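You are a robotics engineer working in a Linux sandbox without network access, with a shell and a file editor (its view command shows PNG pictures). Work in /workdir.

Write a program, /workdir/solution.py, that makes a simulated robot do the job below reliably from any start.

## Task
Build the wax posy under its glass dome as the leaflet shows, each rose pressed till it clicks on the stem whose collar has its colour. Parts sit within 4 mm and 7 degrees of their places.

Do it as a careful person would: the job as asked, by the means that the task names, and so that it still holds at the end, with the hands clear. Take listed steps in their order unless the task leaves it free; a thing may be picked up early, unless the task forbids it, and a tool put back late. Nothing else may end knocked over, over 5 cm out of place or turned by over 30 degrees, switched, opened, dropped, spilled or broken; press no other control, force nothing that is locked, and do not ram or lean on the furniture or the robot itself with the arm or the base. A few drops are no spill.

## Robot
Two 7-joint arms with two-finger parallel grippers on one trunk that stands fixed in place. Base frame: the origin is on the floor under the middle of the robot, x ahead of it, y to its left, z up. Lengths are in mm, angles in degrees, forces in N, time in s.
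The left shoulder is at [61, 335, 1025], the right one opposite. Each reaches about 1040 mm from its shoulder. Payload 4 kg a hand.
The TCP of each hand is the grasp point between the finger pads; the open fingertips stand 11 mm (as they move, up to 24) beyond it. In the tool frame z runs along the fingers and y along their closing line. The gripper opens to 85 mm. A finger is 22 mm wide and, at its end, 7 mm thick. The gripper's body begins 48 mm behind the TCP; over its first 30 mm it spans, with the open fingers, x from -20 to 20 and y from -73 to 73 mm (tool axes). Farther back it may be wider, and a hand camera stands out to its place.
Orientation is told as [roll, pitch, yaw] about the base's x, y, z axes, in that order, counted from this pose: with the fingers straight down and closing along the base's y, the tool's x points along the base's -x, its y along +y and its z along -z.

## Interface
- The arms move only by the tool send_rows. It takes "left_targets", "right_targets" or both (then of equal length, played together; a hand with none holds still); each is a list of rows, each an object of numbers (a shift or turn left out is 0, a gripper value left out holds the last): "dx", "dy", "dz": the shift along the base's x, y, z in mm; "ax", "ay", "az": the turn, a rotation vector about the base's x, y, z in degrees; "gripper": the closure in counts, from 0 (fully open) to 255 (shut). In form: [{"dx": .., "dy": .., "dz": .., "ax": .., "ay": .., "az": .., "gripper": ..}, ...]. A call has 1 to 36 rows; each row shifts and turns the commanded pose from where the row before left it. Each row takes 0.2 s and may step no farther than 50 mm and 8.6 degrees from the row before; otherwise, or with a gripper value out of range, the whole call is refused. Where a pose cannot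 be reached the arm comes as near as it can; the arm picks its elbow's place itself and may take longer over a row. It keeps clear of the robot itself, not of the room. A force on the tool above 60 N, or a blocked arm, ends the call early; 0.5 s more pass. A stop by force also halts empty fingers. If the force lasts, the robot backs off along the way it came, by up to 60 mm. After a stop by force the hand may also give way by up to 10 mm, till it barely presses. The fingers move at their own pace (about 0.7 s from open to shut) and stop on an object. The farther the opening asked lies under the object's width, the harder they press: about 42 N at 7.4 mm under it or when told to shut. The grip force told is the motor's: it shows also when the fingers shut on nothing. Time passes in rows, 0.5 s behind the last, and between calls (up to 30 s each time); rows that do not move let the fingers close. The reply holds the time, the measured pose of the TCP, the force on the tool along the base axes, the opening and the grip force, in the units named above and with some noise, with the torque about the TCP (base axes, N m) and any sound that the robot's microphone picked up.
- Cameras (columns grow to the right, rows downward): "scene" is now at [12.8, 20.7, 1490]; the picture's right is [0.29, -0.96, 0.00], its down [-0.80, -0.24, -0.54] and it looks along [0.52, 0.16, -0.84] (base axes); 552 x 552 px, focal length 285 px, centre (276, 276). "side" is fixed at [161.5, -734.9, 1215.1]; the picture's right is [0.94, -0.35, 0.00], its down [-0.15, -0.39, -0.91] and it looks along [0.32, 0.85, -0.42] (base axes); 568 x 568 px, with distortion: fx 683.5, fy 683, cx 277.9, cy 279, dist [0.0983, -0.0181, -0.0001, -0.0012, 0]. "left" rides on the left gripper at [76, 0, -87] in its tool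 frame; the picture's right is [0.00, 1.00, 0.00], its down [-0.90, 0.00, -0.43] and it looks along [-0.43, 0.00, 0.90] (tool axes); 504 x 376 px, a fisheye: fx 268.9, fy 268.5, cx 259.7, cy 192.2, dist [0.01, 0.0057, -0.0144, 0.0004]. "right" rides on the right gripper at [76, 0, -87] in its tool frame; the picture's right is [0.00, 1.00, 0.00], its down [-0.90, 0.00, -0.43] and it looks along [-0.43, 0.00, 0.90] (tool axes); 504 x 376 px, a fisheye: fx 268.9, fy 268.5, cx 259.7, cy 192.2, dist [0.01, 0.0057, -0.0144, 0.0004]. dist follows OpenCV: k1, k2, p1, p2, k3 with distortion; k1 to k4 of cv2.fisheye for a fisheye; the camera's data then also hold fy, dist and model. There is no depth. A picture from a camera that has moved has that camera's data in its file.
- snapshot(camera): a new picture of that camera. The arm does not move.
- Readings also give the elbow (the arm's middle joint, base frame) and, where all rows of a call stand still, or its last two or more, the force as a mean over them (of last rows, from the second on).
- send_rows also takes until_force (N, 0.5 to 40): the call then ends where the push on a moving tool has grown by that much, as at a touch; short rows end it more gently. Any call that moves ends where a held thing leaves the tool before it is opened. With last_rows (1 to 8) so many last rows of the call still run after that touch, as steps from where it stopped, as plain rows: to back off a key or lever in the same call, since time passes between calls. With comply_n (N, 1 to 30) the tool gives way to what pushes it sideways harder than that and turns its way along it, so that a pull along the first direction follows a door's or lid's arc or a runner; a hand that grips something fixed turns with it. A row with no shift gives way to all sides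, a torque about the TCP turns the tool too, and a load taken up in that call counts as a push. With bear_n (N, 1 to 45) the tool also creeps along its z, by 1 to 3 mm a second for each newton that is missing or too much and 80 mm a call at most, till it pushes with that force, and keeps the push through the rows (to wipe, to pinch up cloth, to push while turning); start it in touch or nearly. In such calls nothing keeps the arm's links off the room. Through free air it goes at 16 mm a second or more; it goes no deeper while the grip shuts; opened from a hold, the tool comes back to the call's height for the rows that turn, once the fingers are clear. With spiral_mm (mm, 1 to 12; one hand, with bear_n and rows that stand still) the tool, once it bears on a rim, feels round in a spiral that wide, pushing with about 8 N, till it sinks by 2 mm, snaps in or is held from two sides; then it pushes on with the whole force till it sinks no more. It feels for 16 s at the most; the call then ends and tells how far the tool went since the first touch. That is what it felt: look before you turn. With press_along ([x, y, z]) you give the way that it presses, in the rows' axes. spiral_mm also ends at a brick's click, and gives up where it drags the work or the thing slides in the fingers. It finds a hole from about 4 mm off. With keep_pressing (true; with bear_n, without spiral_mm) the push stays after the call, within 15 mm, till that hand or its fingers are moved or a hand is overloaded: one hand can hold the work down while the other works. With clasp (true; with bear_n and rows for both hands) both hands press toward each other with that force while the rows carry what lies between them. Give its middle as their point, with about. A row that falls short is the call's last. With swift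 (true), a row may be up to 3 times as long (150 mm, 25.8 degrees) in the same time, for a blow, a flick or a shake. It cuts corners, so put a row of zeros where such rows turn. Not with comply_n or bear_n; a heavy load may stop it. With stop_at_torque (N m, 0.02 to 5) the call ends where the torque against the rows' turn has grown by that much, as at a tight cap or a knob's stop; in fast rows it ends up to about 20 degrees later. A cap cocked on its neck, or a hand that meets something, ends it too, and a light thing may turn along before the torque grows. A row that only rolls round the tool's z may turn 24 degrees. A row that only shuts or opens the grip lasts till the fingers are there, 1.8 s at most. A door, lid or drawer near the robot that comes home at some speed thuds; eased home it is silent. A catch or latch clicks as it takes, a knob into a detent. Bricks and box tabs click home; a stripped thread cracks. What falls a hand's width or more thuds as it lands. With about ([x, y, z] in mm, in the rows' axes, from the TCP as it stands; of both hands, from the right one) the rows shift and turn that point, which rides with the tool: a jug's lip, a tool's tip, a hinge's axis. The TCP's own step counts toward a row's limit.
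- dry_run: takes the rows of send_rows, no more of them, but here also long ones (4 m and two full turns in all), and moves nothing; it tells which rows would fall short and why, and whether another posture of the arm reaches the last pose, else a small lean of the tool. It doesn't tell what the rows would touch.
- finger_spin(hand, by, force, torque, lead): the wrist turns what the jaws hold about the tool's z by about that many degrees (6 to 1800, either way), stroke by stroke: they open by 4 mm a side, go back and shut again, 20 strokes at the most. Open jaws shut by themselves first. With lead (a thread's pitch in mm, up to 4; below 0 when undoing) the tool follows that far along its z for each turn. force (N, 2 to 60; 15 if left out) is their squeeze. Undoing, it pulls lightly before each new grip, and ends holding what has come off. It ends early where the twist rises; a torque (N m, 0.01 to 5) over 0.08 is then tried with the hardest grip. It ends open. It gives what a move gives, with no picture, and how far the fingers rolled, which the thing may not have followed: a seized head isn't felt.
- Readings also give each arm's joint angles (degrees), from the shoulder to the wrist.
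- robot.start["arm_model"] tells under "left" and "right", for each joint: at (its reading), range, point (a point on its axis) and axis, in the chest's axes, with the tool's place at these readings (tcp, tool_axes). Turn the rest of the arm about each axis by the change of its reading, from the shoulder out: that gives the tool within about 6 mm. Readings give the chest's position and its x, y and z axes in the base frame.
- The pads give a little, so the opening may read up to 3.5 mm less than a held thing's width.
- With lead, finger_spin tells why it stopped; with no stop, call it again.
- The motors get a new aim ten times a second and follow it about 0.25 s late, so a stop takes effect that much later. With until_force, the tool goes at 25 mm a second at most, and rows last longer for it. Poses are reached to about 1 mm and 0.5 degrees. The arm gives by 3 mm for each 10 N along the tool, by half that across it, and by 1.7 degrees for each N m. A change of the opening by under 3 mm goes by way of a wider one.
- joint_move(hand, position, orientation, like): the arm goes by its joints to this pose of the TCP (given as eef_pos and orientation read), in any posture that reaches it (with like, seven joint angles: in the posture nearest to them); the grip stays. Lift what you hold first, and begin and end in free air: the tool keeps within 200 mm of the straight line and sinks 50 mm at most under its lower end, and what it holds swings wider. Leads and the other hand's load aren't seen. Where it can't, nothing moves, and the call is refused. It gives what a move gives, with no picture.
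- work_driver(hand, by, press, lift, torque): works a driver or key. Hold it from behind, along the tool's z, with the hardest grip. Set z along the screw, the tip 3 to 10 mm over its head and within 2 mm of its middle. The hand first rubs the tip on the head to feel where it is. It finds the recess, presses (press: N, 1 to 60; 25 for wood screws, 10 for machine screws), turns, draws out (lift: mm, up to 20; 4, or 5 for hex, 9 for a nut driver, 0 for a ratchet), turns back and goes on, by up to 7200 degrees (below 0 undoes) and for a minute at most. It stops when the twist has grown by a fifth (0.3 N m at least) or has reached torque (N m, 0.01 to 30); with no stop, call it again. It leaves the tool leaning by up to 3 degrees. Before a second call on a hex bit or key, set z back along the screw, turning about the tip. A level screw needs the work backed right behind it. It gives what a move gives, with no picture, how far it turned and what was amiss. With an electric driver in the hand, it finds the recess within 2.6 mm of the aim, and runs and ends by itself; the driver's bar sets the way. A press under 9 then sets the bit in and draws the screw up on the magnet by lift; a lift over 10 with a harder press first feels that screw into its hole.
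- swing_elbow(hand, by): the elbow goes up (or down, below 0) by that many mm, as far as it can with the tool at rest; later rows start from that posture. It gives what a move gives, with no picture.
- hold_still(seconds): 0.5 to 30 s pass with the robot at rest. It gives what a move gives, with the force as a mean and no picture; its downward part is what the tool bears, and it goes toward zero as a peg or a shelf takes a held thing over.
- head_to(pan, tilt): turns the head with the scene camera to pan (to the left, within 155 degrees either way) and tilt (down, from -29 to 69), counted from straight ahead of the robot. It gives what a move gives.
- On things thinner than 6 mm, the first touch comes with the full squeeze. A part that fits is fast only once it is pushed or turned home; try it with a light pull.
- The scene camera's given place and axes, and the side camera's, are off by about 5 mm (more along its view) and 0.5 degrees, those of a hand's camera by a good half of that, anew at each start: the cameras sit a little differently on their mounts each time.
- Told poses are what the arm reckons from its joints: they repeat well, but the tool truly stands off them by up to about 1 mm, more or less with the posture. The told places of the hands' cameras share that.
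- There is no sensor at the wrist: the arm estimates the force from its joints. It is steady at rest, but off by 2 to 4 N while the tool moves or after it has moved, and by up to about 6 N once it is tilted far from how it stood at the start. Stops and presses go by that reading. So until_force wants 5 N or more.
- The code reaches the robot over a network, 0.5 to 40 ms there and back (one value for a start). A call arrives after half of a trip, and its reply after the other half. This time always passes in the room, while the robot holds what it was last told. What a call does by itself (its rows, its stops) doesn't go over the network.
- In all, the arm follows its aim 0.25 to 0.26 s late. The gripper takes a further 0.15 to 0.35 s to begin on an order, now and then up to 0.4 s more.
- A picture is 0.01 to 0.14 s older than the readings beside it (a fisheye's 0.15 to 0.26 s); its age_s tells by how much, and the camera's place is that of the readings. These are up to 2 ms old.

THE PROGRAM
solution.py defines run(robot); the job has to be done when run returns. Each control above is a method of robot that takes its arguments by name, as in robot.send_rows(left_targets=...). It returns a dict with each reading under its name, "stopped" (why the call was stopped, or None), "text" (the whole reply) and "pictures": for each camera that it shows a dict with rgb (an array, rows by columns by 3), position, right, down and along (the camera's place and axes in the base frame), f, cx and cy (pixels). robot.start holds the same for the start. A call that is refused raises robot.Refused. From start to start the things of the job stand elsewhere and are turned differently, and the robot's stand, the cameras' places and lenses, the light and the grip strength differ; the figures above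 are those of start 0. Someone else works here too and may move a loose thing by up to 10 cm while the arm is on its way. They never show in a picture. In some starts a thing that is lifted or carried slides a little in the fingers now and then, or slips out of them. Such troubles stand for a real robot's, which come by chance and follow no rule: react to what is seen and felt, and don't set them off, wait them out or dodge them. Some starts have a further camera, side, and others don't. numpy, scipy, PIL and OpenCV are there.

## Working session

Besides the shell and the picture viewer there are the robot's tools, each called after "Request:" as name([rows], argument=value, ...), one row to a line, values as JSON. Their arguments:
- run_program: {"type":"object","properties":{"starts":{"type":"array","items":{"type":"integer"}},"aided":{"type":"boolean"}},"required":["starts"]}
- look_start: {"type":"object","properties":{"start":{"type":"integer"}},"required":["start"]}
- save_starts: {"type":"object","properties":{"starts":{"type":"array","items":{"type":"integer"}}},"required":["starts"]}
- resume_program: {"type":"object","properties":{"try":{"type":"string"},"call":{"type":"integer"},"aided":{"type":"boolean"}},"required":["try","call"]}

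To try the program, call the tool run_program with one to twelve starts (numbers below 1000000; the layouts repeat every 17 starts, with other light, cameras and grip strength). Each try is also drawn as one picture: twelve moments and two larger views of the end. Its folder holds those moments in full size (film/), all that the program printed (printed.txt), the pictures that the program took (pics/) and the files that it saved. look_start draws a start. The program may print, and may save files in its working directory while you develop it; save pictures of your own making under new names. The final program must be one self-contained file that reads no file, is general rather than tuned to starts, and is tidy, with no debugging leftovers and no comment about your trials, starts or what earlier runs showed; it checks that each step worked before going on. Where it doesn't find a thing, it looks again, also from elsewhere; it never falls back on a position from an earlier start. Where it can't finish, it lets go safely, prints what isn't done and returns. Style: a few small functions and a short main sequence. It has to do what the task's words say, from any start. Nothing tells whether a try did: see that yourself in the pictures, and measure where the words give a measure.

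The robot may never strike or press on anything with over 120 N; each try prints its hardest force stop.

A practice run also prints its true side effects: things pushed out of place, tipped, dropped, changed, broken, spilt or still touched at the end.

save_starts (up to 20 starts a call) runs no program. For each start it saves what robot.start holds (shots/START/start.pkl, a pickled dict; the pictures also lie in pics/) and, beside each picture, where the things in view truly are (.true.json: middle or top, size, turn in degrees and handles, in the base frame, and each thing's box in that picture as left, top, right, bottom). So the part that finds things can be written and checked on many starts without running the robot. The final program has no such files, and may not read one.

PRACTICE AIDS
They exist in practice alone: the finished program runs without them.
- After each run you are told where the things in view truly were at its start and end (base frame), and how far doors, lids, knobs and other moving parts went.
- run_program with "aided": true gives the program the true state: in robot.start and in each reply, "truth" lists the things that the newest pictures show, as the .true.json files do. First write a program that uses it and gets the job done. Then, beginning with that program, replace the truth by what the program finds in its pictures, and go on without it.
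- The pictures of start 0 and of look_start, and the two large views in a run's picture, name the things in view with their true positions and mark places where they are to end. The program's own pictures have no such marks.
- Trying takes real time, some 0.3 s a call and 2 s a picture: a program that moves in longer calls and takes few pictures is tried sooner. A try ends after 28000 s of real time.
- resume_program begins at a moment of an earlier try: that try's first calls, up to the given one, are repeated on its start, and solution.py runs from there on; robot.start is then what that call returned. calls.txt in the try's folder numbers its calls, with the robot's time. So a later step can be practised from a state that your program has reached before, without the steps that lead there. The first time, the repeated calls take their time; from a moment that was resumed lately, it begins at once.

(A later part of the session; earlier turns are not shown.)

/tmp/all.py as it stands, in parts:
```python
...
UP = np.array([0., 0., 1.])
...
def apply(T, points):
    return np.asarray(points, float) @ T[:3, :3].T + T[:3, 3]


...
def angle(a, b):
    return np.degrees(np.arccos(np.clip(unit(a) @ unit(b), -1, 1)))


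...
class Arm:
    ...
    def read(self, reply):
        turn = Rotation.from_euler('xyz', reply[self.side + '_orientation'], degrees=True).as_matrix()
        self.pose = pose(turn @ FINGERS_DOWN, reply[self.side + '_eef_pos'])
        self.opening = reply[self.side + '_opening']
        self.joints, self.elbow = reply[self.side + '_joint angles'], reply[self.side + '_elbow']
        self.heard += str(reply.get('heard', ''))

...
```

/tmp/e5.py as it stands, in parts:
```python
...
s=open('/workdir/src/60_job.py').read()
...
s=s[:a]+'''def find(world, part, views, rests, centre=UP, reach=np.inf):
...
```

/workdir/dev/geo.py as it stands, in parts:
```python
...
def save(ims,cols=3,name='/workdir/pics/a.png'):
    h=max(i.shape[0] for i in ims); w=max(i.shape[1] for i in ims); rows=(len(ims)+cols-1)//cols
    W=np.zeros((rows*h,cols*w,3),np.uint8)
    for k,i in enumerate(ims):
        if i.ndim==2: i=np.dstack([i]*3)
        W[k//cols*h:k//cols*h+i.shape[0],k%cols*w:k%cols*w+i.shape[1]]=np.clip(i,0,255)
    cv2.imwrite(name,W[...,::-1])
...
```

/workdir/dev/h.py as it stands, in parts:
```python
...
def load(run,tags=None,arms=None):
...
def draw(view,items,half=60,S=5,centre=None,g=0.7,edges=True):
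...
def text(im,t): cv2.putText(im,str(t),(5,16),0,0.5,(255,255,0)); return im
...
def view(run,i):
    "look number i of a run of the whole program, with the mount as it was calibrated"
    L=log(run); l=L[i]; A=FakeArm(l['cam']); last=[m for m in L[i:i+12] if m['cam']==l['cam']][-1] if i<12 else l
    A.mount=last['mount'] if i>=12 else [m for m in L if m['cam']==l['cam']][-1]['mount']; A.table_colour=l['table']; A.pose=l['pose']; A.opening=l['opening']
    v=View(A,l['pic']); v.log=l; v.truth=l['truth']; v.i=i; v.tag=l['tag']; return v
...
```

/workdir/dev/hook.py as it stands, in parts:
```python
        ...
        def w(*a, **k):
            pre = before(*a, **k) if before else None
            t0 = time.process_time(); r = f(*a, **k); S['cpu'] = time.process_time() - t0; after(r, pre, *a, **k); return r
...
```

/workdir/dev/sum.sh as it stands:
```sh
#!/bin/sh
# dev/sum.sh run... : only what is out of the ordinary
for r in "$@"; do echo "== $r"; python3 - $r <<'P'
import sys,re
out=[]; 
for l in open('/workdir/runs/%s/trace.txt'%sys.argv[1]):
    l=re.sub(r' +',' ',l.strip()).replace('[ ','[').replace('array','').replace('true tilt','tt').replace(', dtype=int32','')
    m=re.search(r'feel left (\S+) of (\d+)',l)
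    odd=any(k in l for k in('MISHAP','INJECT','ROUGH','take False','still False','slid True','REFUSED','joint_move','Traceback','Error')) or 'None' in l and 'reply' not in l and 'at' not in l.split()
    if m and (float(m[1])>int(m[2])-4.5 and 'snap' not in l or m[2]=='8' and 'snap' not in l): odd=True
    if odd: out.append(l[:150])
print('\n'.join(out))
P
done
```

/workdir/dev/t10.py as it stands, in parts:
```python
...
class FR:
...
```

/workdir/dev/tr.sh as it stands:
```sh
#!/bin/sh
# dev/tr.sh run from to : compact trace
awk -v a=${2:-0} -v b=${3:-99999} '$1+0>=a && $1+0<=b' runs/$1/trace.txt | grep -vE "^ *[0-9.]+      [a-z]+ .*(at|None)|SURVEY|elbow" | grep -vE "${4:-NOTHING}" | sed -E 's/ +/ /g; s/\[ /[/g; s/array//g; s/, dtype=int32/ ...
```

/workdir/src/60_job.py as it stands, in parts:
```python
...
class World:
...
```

```bash
cd /workdir; sh dev/sum.sh 022_start17 022_start22 | cut -c1-140 | head -90
```

```text
== 022_start17
230.9 INJECT seat leaf [436.7 104.2 929.8 59.8 30.8 -18.2]
233.3 MISHAP the leaf is no longer held send<grip<drop (([436.7, 104.2, 929.8, 59.8, 30.8, -18.2]), ([47, 33, -9, 95, 39, 73, 45]))
363.3 PLAN 3 leaf left ROUGH cost 2.0 [298.2 -170. 768.8 105. 0. 0. ] open 36 lean 73 cpu 21.5
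475.7 INJECT seat leaf [478.6 76.9 915.1 -60.1 -23.8 -13.9]
478.1 MISHAP the leaf is no longer held send<grip<drop (([479. , 76.8, 914.9, -60. , -23.9, -14.1]), ([48, 54, -21, 54, 40, 91, 50]))
629.3 PLAN 5 leaf left ROUGH cost 2.0 [503.6 48.4 775.3 135. 0. 0. ] open 36 lean 109 cpu 22.8
738.4 INJECT seat leaf [408. 103.1 923.3 179.8 0.3 27.8]
740.6 MISHAP the leaf is no longer held send<grip<drop (([408. , 103.1, 923.3, 179.8, 0.3, 27.8]), ([11, 42, -23, 78, 1, 85, -33]))
963.6 PLAN 8 leaf right ROUGH cost 6.2 [616.6 -172.4 767.6 -285. 29. -7.8] open 36 lean 102 cpu 16.6
1095.6 PLAN 10 leaf left ROUGH cost 10.4 [424.5 151. 791.2 151.6 -3.1 18.9] open 35 lean 93 cpu 7.9
1199.8 INJECT seat yellow stem [435.2 99.5 930.7 209.7 -9.9 17. ]
1202.0 MISHAP the yellow stem is no longer held send<grip<drop (([435.1, 99.6, 930.8, 209.8, -10. , 16.9]), ([23, 32, 4, 87, -18, 73, -42]))
1307.5 take False opening 23.0 F [-1.6, -2.9, -0.5]
1333.4 take False opening 22.6 F [1.1, -1.7, -1.3]
1366.7 still False score 0.16/0.44 moved [0. 0. 0.] at [473.9 -201.7 793.3] tilt 8 ERR [43.9 -297.7 8.3] tt 0 yaw -105.0
1366.7 take False opening 22.6 F [0.3, -1.9, 1.4]
1392.4 still False score 0.18/0.43 moved [0. 0. 0.] at [472.3 -199.2 794.4] tilt 4 ERR [42.3 -295.2 9.4] tt 0 yaw -105.0
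1392.4 take False opening 22.6 F [0.1, -1.2, 2.6]
1419.4 still False score 0.13/0.43 moved [0. 0. 0.] at [472.9 -197.7 793.4] tilt 4 ERR [42.9 -293.7 8.4] tt 0 yaw -105.0
1419.4 take False opening 22.6 F [-0.3, -0.9, 1.5]
1447.3 still False score 0.13/0.42 moved [0. 0. 0.] at [472.8 -197.8 793.3] tilt 4 ERR [42.8 -293.8 8.3] tt 0 yaw -105.0
1447.3 take False opening 22.2 F [0.1, -0.1, 3.7]
1473.2 still False score 0.14/0.40 moved [0. 0. 0.] at [473.5 -198.7 790.9] tilt 7 ERR [43.5 -294.7 5.9] tt 0 yaw -105.0
1473.2 take False opening 21.8 F [1.2, -0.8, 3.5]
1502.8 still False score 0.15/0.40 moved [0. 0. 0.] at [474.5 -193.8 797.1] tilt 34 ERR [44.5 -289.8 12.1] tt 0 yaw -105.0
1502.8 take False opening 21.8 F [-0.1, -4.5, -2.2]
1535.4 still False score 0.11/0.42 moved [0. 0. 0.] at [473.2 -198.8 794.7] tilt 7 ERR [43.2 -294.8 9.7] tt 0 yaw -105.0
1535.4 take False opening 22.2 F [0.0, -0.5, 0.1]
1567.6 still False score 0.17/0.42 moved [0. 0. 0.] at [470.8 -198.8 798. ] tilt 6 ERR [40.8 -294.8 13. ] tt 0 yaw -105.0
1567.6 take False opening 22.2 F [-1.0, -1.4, -0.2]
1600.5 still False score 0.12/0.42 moved [0. 0. 0.] at [472.5 -198.6 794.8] tilt 4 ERR [42.5 -294.6 9.8] tt 0 yaw -105.0
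1600.5 take False opening 23.0 F [-1.2, -3.1, 0.5]
1627.0 take False opening 22.6 F [0.2, -2.4, 1.9]
1632.2 take False opening 22.6 F [1.1, -0.8, 2.7]
1642.3 still False score 0.12/0.40 moved [0. 0. 0.] at [470.3 -179.1 794. ] tilt 4 ERR [40.3 -275.1 9. ] tt 0 yaw -105.0
1642.3 take False opening 22.6 F [-0.9, -1.3, 1.1]
1673.0 still False score 0.14/0.42 moved [0. 0. 0.] at [472.5 -195.4 792.6] tilt 3 ERR [42.5 -291.4 7.6] tt 0 yaw -105.0
1673.0 take False opening 22.2 F [-1.4, -2.7, 0.6]
1708.2 still False score 0.12/0.41 moved [0. 0. 0.] at [471.8 -197.4 792.8] tilt 2 ERR [41.8 -293.4 7.8] tt 0 yaw -105.0
1708.2 take False opening 21.8 F [-2.5, -2.7, -1.1]
1743.7 take False opening 22.6 F [1.8, -4.0, -0.6]
1749.0 take False opening 22.6 F [1.2, -1.4, -0.3]
1765.0 still False score 0.14/0.43 moved [0. 0. 0.] at [462.1 -200. 792.8] tilt 7 ERR [32.1 -296. 7.8] tt 0 yaw -105.0
1765.0 take False opening 22.2 F [1.1, -1.7, 2.3]
1793.6 still False score 0.16/0.42 moved [0. 0. 0.] at [471.7 -197.6 793.7] tilt 6 ERR [41.7 -293.6 8.7] tt 0 yaw -105.0
1793.6 take False opening 22.6 F [-0.1, -2.4, 0.7]
1824.7 still False score 0.16/0.41 moved [0. 0. 0.] at [472.8 -199.1 794.1] tilt 4 ERR [42.8 -295.1 9.1] tt 0 yaw -105.0
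1824.7 take False opening 22.2 F [-0.5, -1.7, 0.2]
1865.2 take False opening 22.6 F [1.2, -2.1, 1.3]
1876.1 still False score 0.16/0.42 moved [0. 0. 0.] at [464.8 -195. 795.4] tilt 6 ERR [34.8 -291. 10.4] tt 0 yaw -105.0
1876.1 take False opening 22.6 F [1.1, 0.1, -0.5]
1909.8 still False score 0.14/0.40 moved [0. 0. 0.] at [471.2 -198.9 794.4] tilt 6 ERR [41.2 -294.9 9.4] tt 0 yaw -105.0
1909.8 take False opening 23.0 F [-1.3, -0.3, 0.6]
1938.4 still False score 0.14/0.40 moved [0. 0. 0.] at [472.3 -197.4 792.7] tilt 2 ERR [42.3 -293.4 7.7] tt 0 yaw -105.0
1938.4 take False opening 22.6 F [0.8, -1.6, 1.6]
1978.0 still False score 0.23/0.42 moved [0. 0. 0.] at [470.2 -200.9 797.9] tilt 12 ERR [40.2 -296.9 12.9] tt 0 yaw -105.0
1978.0 take False opening 22.6 F [1.2, -1.8, 2.1]
2016.3 still False score 0.11/0.43 moved [0. 0. 0.] at [471.7 -200.1 796.2] tilt 11 ERR [41.7 -296.1 11.2] tt 0 yaw -105.0
2016.3 take False opening 23.0 F [-1.0, -1.9, -0.1]
2047.3 still False score 0.11/0.42 moved [0. 0. 0.] at [471.9 -199.5 798.1] tilt 12 ERR [41.9 -295.5 13.1] tt 0 yaw -105.0
2047.3 take False opening 22.2 F [-0.4, -2.2, 1.2]
2076.7 still False score 0.10/0.42 moved [0. 0. 0.] at [472.5 -199.1 794.6] tilt 5 ERR [42.5 -295.1 9.6] tt 0 yaw -105.0
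2076.7 take False opening 22.2 F [-1.2, -1.0, 0.4]
2102.3 take False opening 22.6 F [0.1, -1.9, 2.0]
2107.3 take False opening 22.6 F [0.5, -1.8, 2.5]
2115.8 still False score 0.15/0.40 moved [0. 0. 0.] at [482.4 -180.6 793.9] tilt 4 ERR [52.4 -276.6 8.9] tt 0 yaw -105.0
2115.8 take False opening 22.6 F [-0.5, -2.2, -0.2]
2143.2 take False opening 22.2 F [-1.2, -1.4, 1.2]
2152.8 still False score 0.18/0.42 moved [0. 0. 0.] at [468.4 -190.3 793.8] tilt 1 ERR [38.4 -286.3 8.8] tt 0 yaw -105.0
2152.8 take False opening 22.2 F [0.2, -3.2, -0.4]
2187.2 still False score 0.16/0.42 moved [0. 0. 0.] at [472.9 -197.7 793.9] tilt 6 ERR [42.9 -293.7 8.9] tt 0 yaw -105.0
2187.2 take False opening 22.2 F [-1.0, -1.7, 1.9]
2226.9 take False opening 22.6 F [0.2, -1.3, 0.0]
2233.3 still False score 0.21/0.42 moved [0. 0. 0.] at [475.3 -194.5 794.3] tilt 6 ERR [45.3 -290.5 9.3] tt 0 yaw -105.0
2233.3 take False opening 22.6 F [2.4, -0.1, -1.8]
2268.0 take False opening 22.6 F [-0.2, -1.2, 1.8]
2273.0 take False opening 22.6 F [0.0, -1.1, 1.4]
2278.4 take False opening 22.6 F [0.1, -2.7, 1.7]
2286.2 still False score 0.14/0.41 moved [0. 0. 0.] at [478.3 -184. 785.5] tilt 7 ERR [48.3 -280. 0.5] tt 0 yaw -105.0
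2286.2 take False opening 22.6 F [0.5, -1.8, 1.6]
2318.5 take False opening 22.6 F [0.3, 0.0, -1.4]
2335.8 still False score 0.14/0.42 moved [0. 0. 0.] at [467.1 -202.3 793.6] tilt 4 ERR [37.1 -298.3 8.6] tt 0 yaw -105.0
2335.8 take False opening 22.6 F [-1.6, -3.2, -0.1]
2369.5 take False opening 22.6 F [-2.5, -3.3, -2.0]
2375.5 still False score 0.16/0.43 moved [0. 0. 0.] at [477.7 -198.6 793.3] tilt 4 ERR [47.7 -294.6 8.3] tt 0 yaw -105.0
2375.5 take False opening 22.6 F [-1.7, -2.0, 0.1]
2402.4 take False opening 22.6 F [-0.7, -4.0, 1.0]
2411.2 still False score 0.14/0.44 moved [0. 0. 0.] at [472.8 -204.9 794.4] tilt 5 ERR [42.8 -300.9 9.4] tt 0 yaw -105.0
2411.2 take False opening 22.6 F [-0.6, -1.3, 0.5]
```

```bash
cd /workdir; cat > dev/drops.py <<'E'
import glob,re,pickle,sys,numpy as np
NAMES = {'holder': 'green stem holder', 'leaf': 'wax leaf', 'dome': 'glass dome', 'yellow stem': 'short stem', 'red stem': 'medium stem', 'pink stem': 'long stem', 'white stem': 'tall stem', **{c + ' rose': c + ' wax rose' for c in ('red','pink','white','yellow')}}
for f in sorted(sum((glob.glob('/workdir/runs/%s*/trace.txt'%a) for a in sys.argv[1:]),[])):
    run=f.split('/')[-2]; L=pickle.load(open('/workdir/runs/%s/log.pkl'%run,'rb')); b=[x for e in L[:8] for x in e['truth'] if x['name']=='walnut base'][0]['centre']; b=np.r_[b[:2],740]
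    part=None; ev=[]; lines=open(f).read().split('\n')
    for l in lines:
        m=re.match(r'\s*([\d.]+) PLAN (\d+ )?([a-z ]+?) (left|right) (\w+)',l)
        if m: part=m[3]; ev.append((float(m[1]),'P',part,m[5][0]))
        m=re.match(r'\s*([\d.]+) MISHAP (.*)',l)
        if m: ev.append((float(m[1]),'S' if 'left the tool' in l or 'no longer' in l else 'M',part,'inj' if 'drop' in l else 'nat' if 'left the tool' in l or 'no longer' in l else m[2][:28]))
        m=re.match(r'\s*([\d.]+) +take (True|False)',l)
        if m and m[2]=='False': ev.append((float(m[1]),'F',part,''))
    print('==',run,'end',round(L[-1]['t']),'done',sum(L[-1]['done'])); out=''
    for t,k,p,x in ev:
        if k=='S':
            was={tuple(y['centre']) for e in L if e['t']<=t for y in e['truth']}
            tr={tuple(y['centre']):y for e in L if t<e['t']<t+100 for y in e['truth'] if y['name']==NAMES[p] and not any(np.linalg.norm(np.subtract(y['centre'],w))<4 for w in was)}
            out+='\n %4.0f %s %s -> %s : '%(t,x,p,[(np.int32(c-b).tolist(),y['tilt']) for c,y in list(tr.items())[:1]])
        else: out+={'P':' '+p[0]+p.split()[-1][0]+x,'F':'!','M':' <%s>'%x}[k]
    print('\n'.join(s[:230] for s in out.split('\n')[1:]))
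E
python3 dev/drops.py 022
```

```text
== 022_start17 end 2411 done 5
  233 inj leaf -> [([-18, 43, 25], 76)] :  llR lld
  478 inj leaf -> [([47, -45, 17], 111)] :  llR lld
  741 inj leaf -> [([-75, 22, 12], 97)] :  lld llR lld llR lld ysd
 1202 inj yellow stem -> [([-20, -4, 45], 0)] :  ysd! ysd! ysd! ysd! ysd! ysd! ysd! ysd! ysd! ysd! ysd! ysd! ysd! ysd! ysd! ysd! ysd! ysd! ysd! ysd! ysd! ysd! ysd! ysd! ysd! ysd! ysd! ysd! ysd! ysd! ysd! ysd! ysd! ysd! ysd! ysd! y
== 022_start22 end 1598 done 8
  377 inj leaf -> [([-84, -7, 14], 110)] :  llR lld llR lld
  746 inj leaf -> [([-85, 5, 12], 96)] :  llR lld ysd rsd psd wsd
 1070 inj white stem -> [([8, 13, 29], 87)] :  <there is no way to take the > <the left arm fell short go<t> <the left arm fell short go<t> <the left arm fell short go<t> <the left arm fell short go<t> <the left arm fell short go<
== 022_start28 end 1416 done 12
  282 inj leaf -> [([12, 93, 3], 73)] :  llR lld llR
  532 nat leaf -> [([-43, -7, 47], 4)] :  llR lld ysd rsd psd wsd
  858 inj white stem -> [([44, -148, 4], 88)] :  wsR wsR wsd yrd rrd prd wrd
 1234 inj white rose -> [([-66, 114, -726], 57)] :  wrR! wrd! wrR! wrR! wrR! wrd! wrR! wrR! wrR! wrR! wrR!
== 022_start29 end 3542 done 7
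  287 nat leaf -> [([-51, 102, 3], 73)] :  llR lld llR lld
  618 inj leaf -> [([-91, -26, 3], 73)] :  llR lld ysd rsd
  872 inj red stem -> [([-5, -10, 36], 69)] :  psd wsd
 1062 nat white stem -> [([-20, -233, 4], 88)] :  <there is no way to take the > rsR! rsR! rsR! rsR! <there is no way to take the > rsR rsR! rsR! wsR! <there is no way to take the > rsR! rsR! rsR! rsR! wsR! wsR! rsR! rsR! rsR! rsR
== 022_start31 end 1501 done 12
  319 inj leaf -> [([-40, 20, 29], 95)] :  <the left arm fell short go<t> <the left arm fell short go<t> llR lld ysd
  564 inj yellow stem -> [([0, -37, 45], 0)] :  ysd rsd psd wsd yrd rrd prd wrd
  952 inj white rose -> [([34, -135, 14], 56)] :  wrd <the right arm fell short go<> <the right arm fell short go<> wrd <the white stem is not where >
 1319 nat white rose -> [([106, 103, 17], 82)] :  <there is no way to take the > <there is no way to take the >
== 022_start32 end 2462 done 10
  461 inj yellow stem -> [([6, -122, 31], 0)] :  ysd rsd
  614 inj red stem -> [([-25, 6, 47], 35)] :  psd wsd
 1100 inj white stem -> [([-21, 1, 51], 58)] :  rsd! rsR rsd wsd! wsd <the holder is not where it w> wsd yrd! yrR yrd
 1790 inj yellow rose -> [([-112, -70, 14], 57)] :  yrR yrd rrd
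 1990 inj red rose -> [([-16, 4, 57], 120)] :  <there is no way to take the > <there is no way to take the > <there is no way to take the > <there is no way to take the > <there is no way to take the >
```

```bash
cd /workdir; W=190 dev/tr.sh 022_start31 950 1215 'stem 0\.|rose 0\.|dome 0|refresh holder' | head -50; echo; grep -h "fell short" runs/022_start22/trace.txt runs/022_start31/trace.txt | cut -c1-230 | tr -s ' '
```

```text
 950.8 reply {'heard': 'thud'}
 952.1 MISHAP the white rose is no longer held send<grip<drop (([608.1, -8.7, 969.9, -29.7, -9.8, -16.8]), ([24, 46, -33, 59, 44, 78, 92]))
1018.5 PLAN 17 white rose right direct cost 8.0 [640.4 -144.5 777.4 -54.6 26.1 18.5] open 51 lean 28 cpu 0.1
1034.2 look 128 picture<take [640.9 -144.4 847.4 -55. 25.9 18.3] j [-7 69 -41 43 8 86 109]
1034.2 still True score 0.88/0.85 moved [1.7 -0.8 0. ] at [635.2 -135.4 755.2] tilt 60 ERR [1.2 -0.4 1.2] tt 56 yaw 24.0
1037.1 look 129 picture<take [641.3 -145. 812.9 -55.9 26.7 17.9] j [-8 71 -40 45 8 82 110]
1037.1 still True score 0.86/0.85 moved [-0.2 -0.1 0. ] at [635. -135.5 755.2] tilt 60 ERR [1. -0.5 1.2] tt 56 yaw 24.0
1040.8 take True opening 38.8 F [0.3, 1.0, 0.7]
1048.4 look 130 aim<put [590. 6.2 951.2 -29.8 -13.8 -24.1] j [33 44 -22 68 46 71 84]
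1048.4 refresh white stem share 0.60 presence 0.80 moved [-0.1 -0.1 -0. ] at [600.3 0.3 812.3] tilt 0 ERR [-0.7 -0.7 0.3] tt 0 yaw -95.0
1048.4 hold share 0.39 moved [0. 0. 0.] [0. 0. 0.] at [601. 0.3 929.9] tilt 0 ERR [0. 1.3 1.9] tt 5 yaw 38.0
1050.5 look 131 aim<put [589.2 6.8 927.2 -29.7 -13.8 -24. ] j [34 45 -22 70 46 68 82]
1050.5 refresh white stem share 0.74 presence 0.80 moved [0. -0. -0.2] at [600.1 0.4 812.8] tilt 0 ERR [-0.9 -0.6 0.8] tt 0 yaw -95.0
1057.8 feel left 1.3 of 8 xy [-0.2 0.7] steps [1.7 2.6 3.1 1.7 0.4 0.1 -0. ] Fz [5 8 9]
1061.8 reply {'heard': 'snap'}
1064.6 feel left 2.2 of 8 xy [0.1 -0.1] steps [0.3 0.1 0.1] Fz [4 6 9]
1070.8 feel left 2.2 of 8 xy [0.6 -0.3] steps [0.1 0.2 0.1] Fz [4 7 10]
1073.5 look 132 aim<put [589.1 6.5 951.8 -29.7 -13.8 -23.9] j [33 44 -23 68 46 71 83]
1073.5 refresh white stem share 0.33 presence 0.00 moved [-0.1 -0.1 0. ] at [599.8 0.4 812.8] tilt 0 ERR [-0.2 -0.6 -57.2] tt 1 yaw -96.0
1073.5 hold share 0.40 moved [0. 0. 0.] [0. 0. 0.] at [600.1 0.6 930.5] tilt 0 ERR [0.1 0.6 3.5] tt 1 yaw 38.0
1075.7 look 133 aim<put [589.1 7. 927.3 -29.7 -13.8 -24. ] j [33 45 -23 70 47 68 81]
1075.7 refresh white stem share 0.43 presence 0.00 moved [0.1 0.2 -0.1] at [599.1 1.2 813.2] tilt 1 ERR [-0.9 0.2 -32.8] tt 1 yaw -96.0
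1083.7 feel left 1.9 of 8 xy [-0. 0.3] steps [2. 2.7 2.1 2.1 0.3 0.1 0.1] Fz [5 8 12]
1091.5 feel left -0.2 of 8 xy [1. 1.1] steps [0.2 0.2 0.3] Fz [3 7 10]
1097.8 feel left 2.3 of 8 xy [0.5 0.3] steps [0.2 0.1 -0. ] Fz [5 8 11]
1100.5 look 134 aim<put [587.1 8.4 952.1 -29.9 -14. -24.3] j [34 44 -23 68 46 71 83]
1100.5 refresh white stem share 0.33 presence 0.00 moved [-0. -0. -0.] at [599.1 1.7 813.1] tilt 2 ERR [0.1 -0.3 -56.9] tt 2 yaw -96.0
1100.5 hold share 0.43 moved [0. 0. 0.] [0. 0. 0.] at [598.2 2.4 930.9] tilt 0 ERR [0.2 -0.6 3.9] tt 2 yaw 38.0
1102.6 look 135 aim<put [586.9 8.3 927.6 -29.9 -13.9 -24.3] j [34 45 -22 70 47 68 81]
1102.6 refresh white stem share 0.42 presence 0.00 moved [0.1 0.2 -0.1] at [598.7 1.7 813. ] tilt 2 ERR [-0.3 -0.3 -33. ] tt 2 yaw -96.0
1109.1 feel left 2.4 of 8 xy [-0.1 0.1] steps [1.2 3. 1.9 2. 0.3 0.1] Fz [3 7 10]
1116.3 feel left 1.5 of 8 xy [0.5 0.4] steps [0.3 0.2 0.4] Fz [4 7 10]
1122.7 feel left 1.5 of 8 xy [1.1 -0.3] steps [0.2 0.2 0.1] Fz [3 7 10]
1125.6 look 136 aim<put [586.6 8.6 951.6 -29.7 -13.7 -24.3] j [34 44 -22 68 46 71 83]
1125.6 refresh white stem share 0.43 presence 0.00 moved [0. 0.1 -0. ] at [598.8 1.7 812.9] tilt 2 ERR [-3.2 1.7 -57.1] tt 1 yaw -97.0
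1125.6 hold share 0.42 moved [0. 0. 0.] [0. 0. 0.] at [597.7 2.7 930.4] tilt 0 ERR [-5.3 2.7 2.4] tt 1 yaw 37.0
1127.7 look 137 aim<put [586.6 8.6 927.8 -29.8 -14. -24.2] j [34 45 -22 70 47 68 81]
1127.7 refresh white stem share 0.43 presence 0.00 moved [0.1 0.2 -0.1] at [598. 2.1 813. ] tilt 3 ERR [-4. 2.1 -34. ] tt 1 yaw -97.0
1135.0 feel left 1.3 of 8 xy [0.7 -0.2] steps [2.5 2.2 2.5 3. 0.2 0.2 0.2] Fz [5 8 10]
1140.7 feel left 1.7 of 8 xy [0.5 0.4] steps [0.1 0.3 0.2] Fz [2 7 9]
1146.5 feel left 2.0 of 8 xy [0.4 -0.6] steps [0.2 0.3 0.1] Fz [3 7 10]
1149.2 look 138 aim<put [584.5 9.7 951.5 -29.9 -13.8 -24.2] j [34 43 -22 68 45 71 83]
1149.2 refresh white stem share 0.36 presence 0.00 moved [0. 0.1 -0. ] at [598.3 2.6 813. ] tilt 3 ERR [0.3 -0.4 -57. ] tt 1 yaw -97.0
1149.2 hold share 0.42 moved [0. 0. 0.] [0. 0. 0.] at [595.6 3.8 930.2] tilt 0 ERR [-2.4 1.8 3.2] tt 1 yaw 37.0
1151.3 look 139 aim<put [585.4 10.6 927.5 -29.9 -13.8 -24.2] j [34 45 -21 70 46 68 81]
1151.3 refresh white stem share 0.37 presence 0.00 moved [0. 0.1 -0. ] at [598.3 3.2 812.9] tilt 4 ERR [-0.7 -0.8 -33.1] tt 1 yaw -97.0
1152.2 MISHAP the right arm fell short go<insert<put (([586.3, 9.7, 919.7, -29.5, -14. , -25.1]), ([35, 45, -21, 72, 48, 66, 80]))
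1156.3 MISHAP the right arm fell short go<travel<lay_down (([478.5, 128.4, 908.7, -44.8, -19.4, -18.8]), ([53, 55, -18, 51, 40, 87, 63]))
1169.0 feel left -2.2 of 8 xy [-1.1 0.9] steps [2.3 2.4 3.5 2.5 2.4 2.5 2.6 2.3 2.8 2. 3.1] Fz [3 3 2]
1171.4 laid down [480.5 128.6 847. -44.8 -19.4 -19.8]

1378.4 MISHAP the left arm fell short go<travel<look_from (array([ 251.7, 1012.4, 916.2, 97.5, 0.2, -0.3]), array([-74, 73, 23, 1, -23, 104, 157], dtype=int32))
1381.8 MISHAP the left arm fell short go<travel<look_from (array([ 251.2, 1009.2, 938.6, 97.5, 0.9, -0.2]), array([-73, 71, 23, 2, -22, 106, 157], dtype=int32))
1385.2 MISHAP the left arm fell short go<travel<look_from (array([ 250.4, 1006.6, 956.2, 97.5, 1.6, -0.3]), array([-73, 69, 24, 2, -24, 107, 157], dtype=int32))
1388.5 MISHAP the left arm fell short go<travel<look_from (array([ 249.5, 1004.2, 972.2, 97.5, 2. , -0.6]), array([-73, 68, 27, 2, -27, 107, 157], dtype=int32))
1392.1 MISHAP the left arm fell short go<travel<look_from (array([ 249.1, 1000.4, 990.3, 97.5, 2.6, -0.7]), array([-73, 66, 30, 2, -29, 108, 157], dtype=int32))
 321.7 MISHAP the left arm fell short go<travel<look_from (array([595.5, 6.1, 973. , 179.2, 0.1, 13.8]), array([ 27, 67, -2, 6, -5, 118, -30], dtype=int32))
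 324.3 MISHAP the left arm fell short go<travel<look_from (array([594. , 7.9, 986.2, 179.2, 0.1, 13.2]), array([ 27, 66, -2, 6, -4, 118, -30], dtype=int32))
1152.2 MISHAP the right arm fell short go<insert<put (array([586.3, 9.7, 919.7, -29.5, -14. , -25.1]), array([ 35, 45, -21, 72, 48, 66, 80], dtype=int32))
1156.3 MISHAP the right arm fell short go<travel<lay_down (array([478.5, 128.4, 908.7, -44.8, -19.4, -18.8]), array([ 53, 55, -18, 51, 40, 87, 63], dtype=int32))
```

```bash
cd /workdir; cat > dev/t32.py <<'E'
exec(open('/workdir/dev/w.py').read())
pic=[]
for run,t,k in (('022_start22',1070,8),('022_start29',1130,6),('022_start32',1990,10),('022_start17',1202,5)):
    L=log(run); W=World(FR()); p=W.parts[k]
    I=[i for i,l in enumerate(L) if l['t']>t and 'inspect' in l['tag']][:3] if run!='022_start17' else [i for i,l in enumerate(L) if l['t']>t][2:5]
    T=L[I[-1]+1]['poses'][k]; tr=[x for i in I for x in L[i]['truth'] if x['name']==NAMES[p.name]]
    print(run,I,None if T is None else (apply(T,(0,0,p.corners[:,2].max()/2)),angle(T[:3,2],UP)),tr and tr[0]['centre'])
    for i in I:
        v=view(run,i); pic.append(text(draw(v,[(p.shape,T)] if T is not None else [],half=80 if run!='022_start17' else 50,S=2 if run!='022_start17' else 3.2,centre=L[i]['poses'][1][:3,3]+25*UP,edges=False),run))
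save(pic,3)
E
python3 dev/t32.py
```

```text
022_start22 [120, 121, 122] None [458.0, 113.0, 769.0]
022_start29 [126, 127, 128] None [445.0, 40.0, 776.0]
022_start32 [235, 236, 237] (array([375.63, 103.29, 788.06]), np.float64(63.01328795461783)) [384.0, 104.0, 797.0]
022_start17 [124, 125, 126] None [430.0, 96.0, 785.0]
```

View /workdir/pics/a.png

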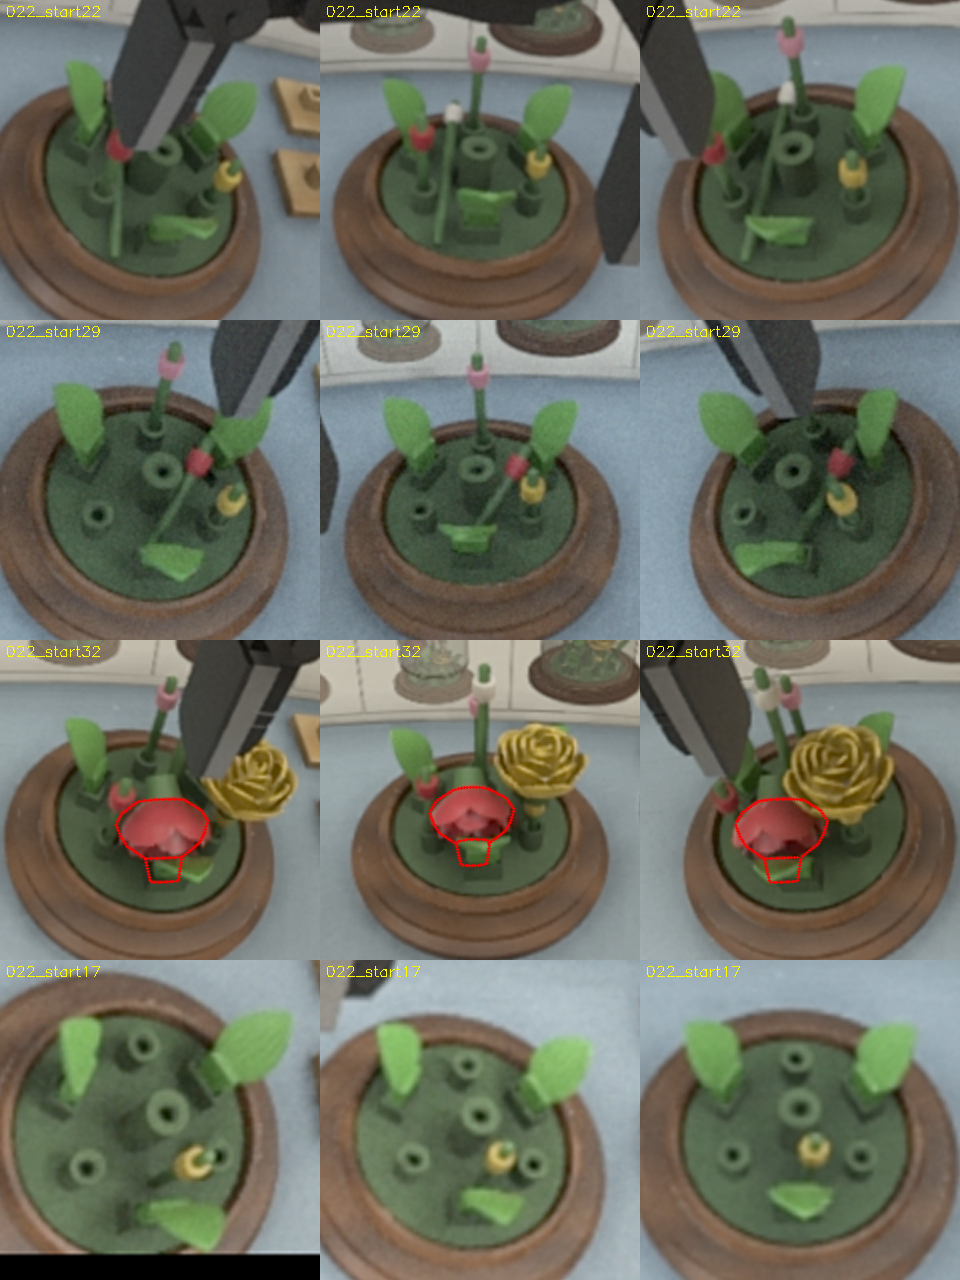

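```bash
cd /workdir; cat > dev/pushes.py <<'E'
import glob,pickle,sys,numpy as np
for f in sorted(sum((glob.glob('/workdir/runs/%s*/log.pkl'%a) for a in sys.argv[1:]),[])):
    run=f.split('/')[-2]; L=pickle.load(open(f,'rb')); last={}; out=[]
    for i,l in enumerate(L):
        for t in l['truth']:
            n=t['name']
            if any(k in n for k in ('wax','stem holder')) or n.endswith(' stem') or n=='glass dome' and t['centre'][2]>833: continue
            if n in last and np.linalg.norm(np.subtract(t['centre'],last[n][1]))>2.5: out.append('%s %s at %.0f..%.0f'%(n,np.int32(np.subtract(t['centre'],last[n][1])).tolist(),last[n][0],l['t']))
            last[n]=(l['t'],t['centre'])
    print(run,'; '.join(out)[:420])
E
python3 dev/pushes.py 021 022; W=170 dev/tr.sh 022_start32 1395 1480 'refresh holder.*xx' | grep -B9 -m1 "holder is not"
```

```text
021_start1 
021_start10 
021_start11 
021_start15 
021_start16 
021_start2 
021_start7 leaf rest [8, 6, 0] at 422..586
022_start17 
022_start22 
022_start28 glass dome [0, 7, 0] at 525..541; walnut base [-4, -5, 0] at 525..551; leaflet [3, 1, 0] at 906..1021; leaf rest [36, 12, 0] at 954..1181; clear mould half [101, 5, 0] at 1309..1309; clear mould half [-101, -5, 0] at 1309..1313; clear mould half [101, 5, 0] at 1313..1313; clear mould half [-101, -5, 0] at 1318..1318; clear mould half [101, 5, 0] at 1318..1333; clear mould half [-101, -5, 0] at 1333..1333; clear mould
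022_start29 red collar [36, -124, 0] at 1877..1908
022_start31 walnut base [13, -16, 0] at 1151..1197
022_start32 
```

```bash
cd /workdir; W=175 dev/tr.sh 022_start28 500 553 'refresh holder' | head -24; echo; grep -B7 -m1 "holder is not" runs/022_start32/trace.txt | tr -s ' ' | cut -c1-170; echo;  W=175 dev/tr.sh 022_start28 920 1100 'refresh holder|look|  0\.[0-9][0-9]' | head -24
```

```text
 513.6 PLAN 7 leaf left ROUGH cost 29.7 [561.8 39.7 762.8 75. 29. -7.8] open 60 lean 87 cpu 12.2
 521.9 look 51 picture<take [561.7 40.6 832.9 75.1 28.7 -7.6] j [42 58 -2 59 28 79 51]
 521.9 still True score 0.85/0.88 moved [1.5 0.3 0. ] at [562.7 43.5 744. ] tilt 73 yaw 49 ERR [0.7 0.5 1. ] tt 73 yaw 50.0
 524.8 look 52 picture<take [563. 39.9 797.9 75.1 29.2 -7.7] j [43 61 0 59 27 76 50]
 524.8 still True score 0.77/0.88 moved [-0.2 0. 0. ] at [562.6 43.6 744. ] tilt 73 yaw 50 ERR [0.6 0.6 1. ] tt 73 yaw 50.0
 528.4 take True opening 32.7 F [0.5, -1.4, 5.4]
 532.1 MISHAP the leaf is no longer held send<go<travel (([563.2, 40.4, 881.3, 75.3, 28.8, -7.6]), ([42, 55, -1, 56, 26, 84, 54]))
 533.3 reply {'heard': 'thud'}

1514.4 still True score 0.49/0.49 moved [-0.2 -0.1 -0. ] at [346.1 63.8 746. ] tilt 87 ERR [ 4.1 -1.2 -16. ] true tilt 115 yaw -29.0
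1517.5 take True opening 9.7 F [1.8, -0.8, -0.8]
1527.4 look 173 aim<put<install_one [ 405.8 116.4 1009.1 254.9 -42.6 11.4] j [ 16 21 21 106 -49 79 -48]
1527.4 refresh holder share 0.56 presence 0.70 moved [ 1.1 0.7 -0.4] at [402.1 101. 774. ] tilt 0 yaw -0 ERR [ 2.1 1. -0. ] true tilt 0 yaw -90.0
1527.4 hold share 0.84 moved [0.9 1.2 1.2] [ 0.7 16.4 -1.6] at [403.7 109.4 962.7] tilt 16 ERR [-0.3 -5.6 -3.3] true tilt 28 yaw -52.0
1530.1 look 174 aim<put<install_one [ 406.1 120.4 1005.4 253.2 -58.4 15. ] j [ 6 29 18 109 -59 88 -31]
1530.1 refresh holder share 0.00 presence 0.00 moved [0. 0. 0.] at [402.1 101. 774. ] tilt 0 yaw -0 ERR [ 2.1 1. -0. ] true tilt 0 yaw -90.0
1530.1 MISHAP the holder is not where it was aim<put<install_one (array([ 406.1, 120.4, 1005.4, 253.2, -58.4, 15. ]), array([ 6, 29, 18, 109, -59, 88, -31], dtype=int32))

 925.3 PLAN 14 white stem right ROUGH cost 9.8 [600. -162.7 766.2 -60. 13. 7.5] open 27 lean 98 cpu 7.9
 950.7 still True score 0.78/0.51 moved [2. 0.2 -0. ] at [593.4 -198.7 745.6] tilt 87 ERR [-0.6 -0.7 1.6] tt 88 yaw -11.0
 954.5 still True score 0.38/0.51 moved [0.3 0.8 -0. ] at [603.3 -198.5 745.6] tilt 87 ERR [9.3 -0.5 1.6] tt 88 yaw -11.0
 957.5 take True opening 9.6 F [1.7, -0.9, 2.0]
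 973.6 feel left 0.4 of 26 xy [-0.1 -0.1] steps [2.5 2.7 2.4 2.6 2.6 2.8 2.1 2.6 2.4 2.2] Fz [1 0 0]
 976.0 laid down [427.5 117.1 839.1 11.3 10.1 7.4]
 999.7 INSPECT white stem score 0.82 at [469.7 126. 745.6] tilt 87 ERR [-0.3 -0. 1.6] tt 88 yaw 93.0 cpu 2
 999.7 PLAN 15 white stem left ROUGH cost 2.7 [433.3 123.1 766. 180. 0. 0. ] open 22 lean 87 cpu 10.1
1020.8 still True score 0.91/0.82 moved [2.1 1.1 -0. ] at [471.8 127.2 745.6] tilt 87 ERR [1.8 1.2 1.6] tt 88 yaw 93.0
1023.7 still True score 0.92/0.82 moved [0.5 -0.1 0. ] at [472.2 127. 745.6] tilt 87 ERR [2.2 1. 1.6] tt 88 yaw 93.0
1026.8 take True opening 9.6 F [0.5, -1.2, 0.2]
1043.0 feel left -0.5 of 26 xy [0.5 0.6] steps [2.1 2.3 2.1 2.7 2.6 2.6 2.5 2.2 2.4 3.4] Fz [0 0 1]
1045.5 laid down [460.9 240.5 837.2 85.5 0.1 -0.3]
1060.2 INSPECT white stem score 0.80 at [458.7 206.2 745.6] tilt 87 ERR [0.7 0.2 1.6] tt 88 yaw -5.0 cpu 2
1060.2 PLAN 16 white stem left direct cost 6.9 [460.7 251.8 764.2 87.5 -43. 1.8] open 23 lean 44 cpu 0.1
1069.5 still True score 0.90/0.80 moved [1.7 0.3 0. ] at [459.8 206.5 745.6] tilt 87 ERR [1.8 0.5 1.6] tt 88 yaw -5.0
1072.4 still True score 0.91/0.80 moved [0.2 0.3 0. ] at [460. 206.8 745.6] tilt 87 ERR [2. 0.8 1.6] tt 88 yaw -5.0
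1075.7 take True opening 9.6 F [2.5, -1.9, 1.9]
1085.1 hold share 0.80 moved [0.3 -0.3 1.5] [-0.6 0.5 1.1] at [546.6 -55.2 961.2] tilt 1 ERR [-0.4 -1.2 1.2] tt 2 yaw -102.0
1098.8 feel left 1.4 of 26 xy [0.4 0.2] steps [2. 2.4 3.4 2.3 2.5 2.1 2.9 2.1 2.2 3.1 1.8 1.4] Fz [0 0 3]
1099.7 slid False share 0.73 [0.2 0.3 0.8] [0.1 0.5 -0.2] at [548.8 -56.4 814. ] tilt 0 ERR [0.8 -1.4 1. ] tt 2 yaw -101.0
```

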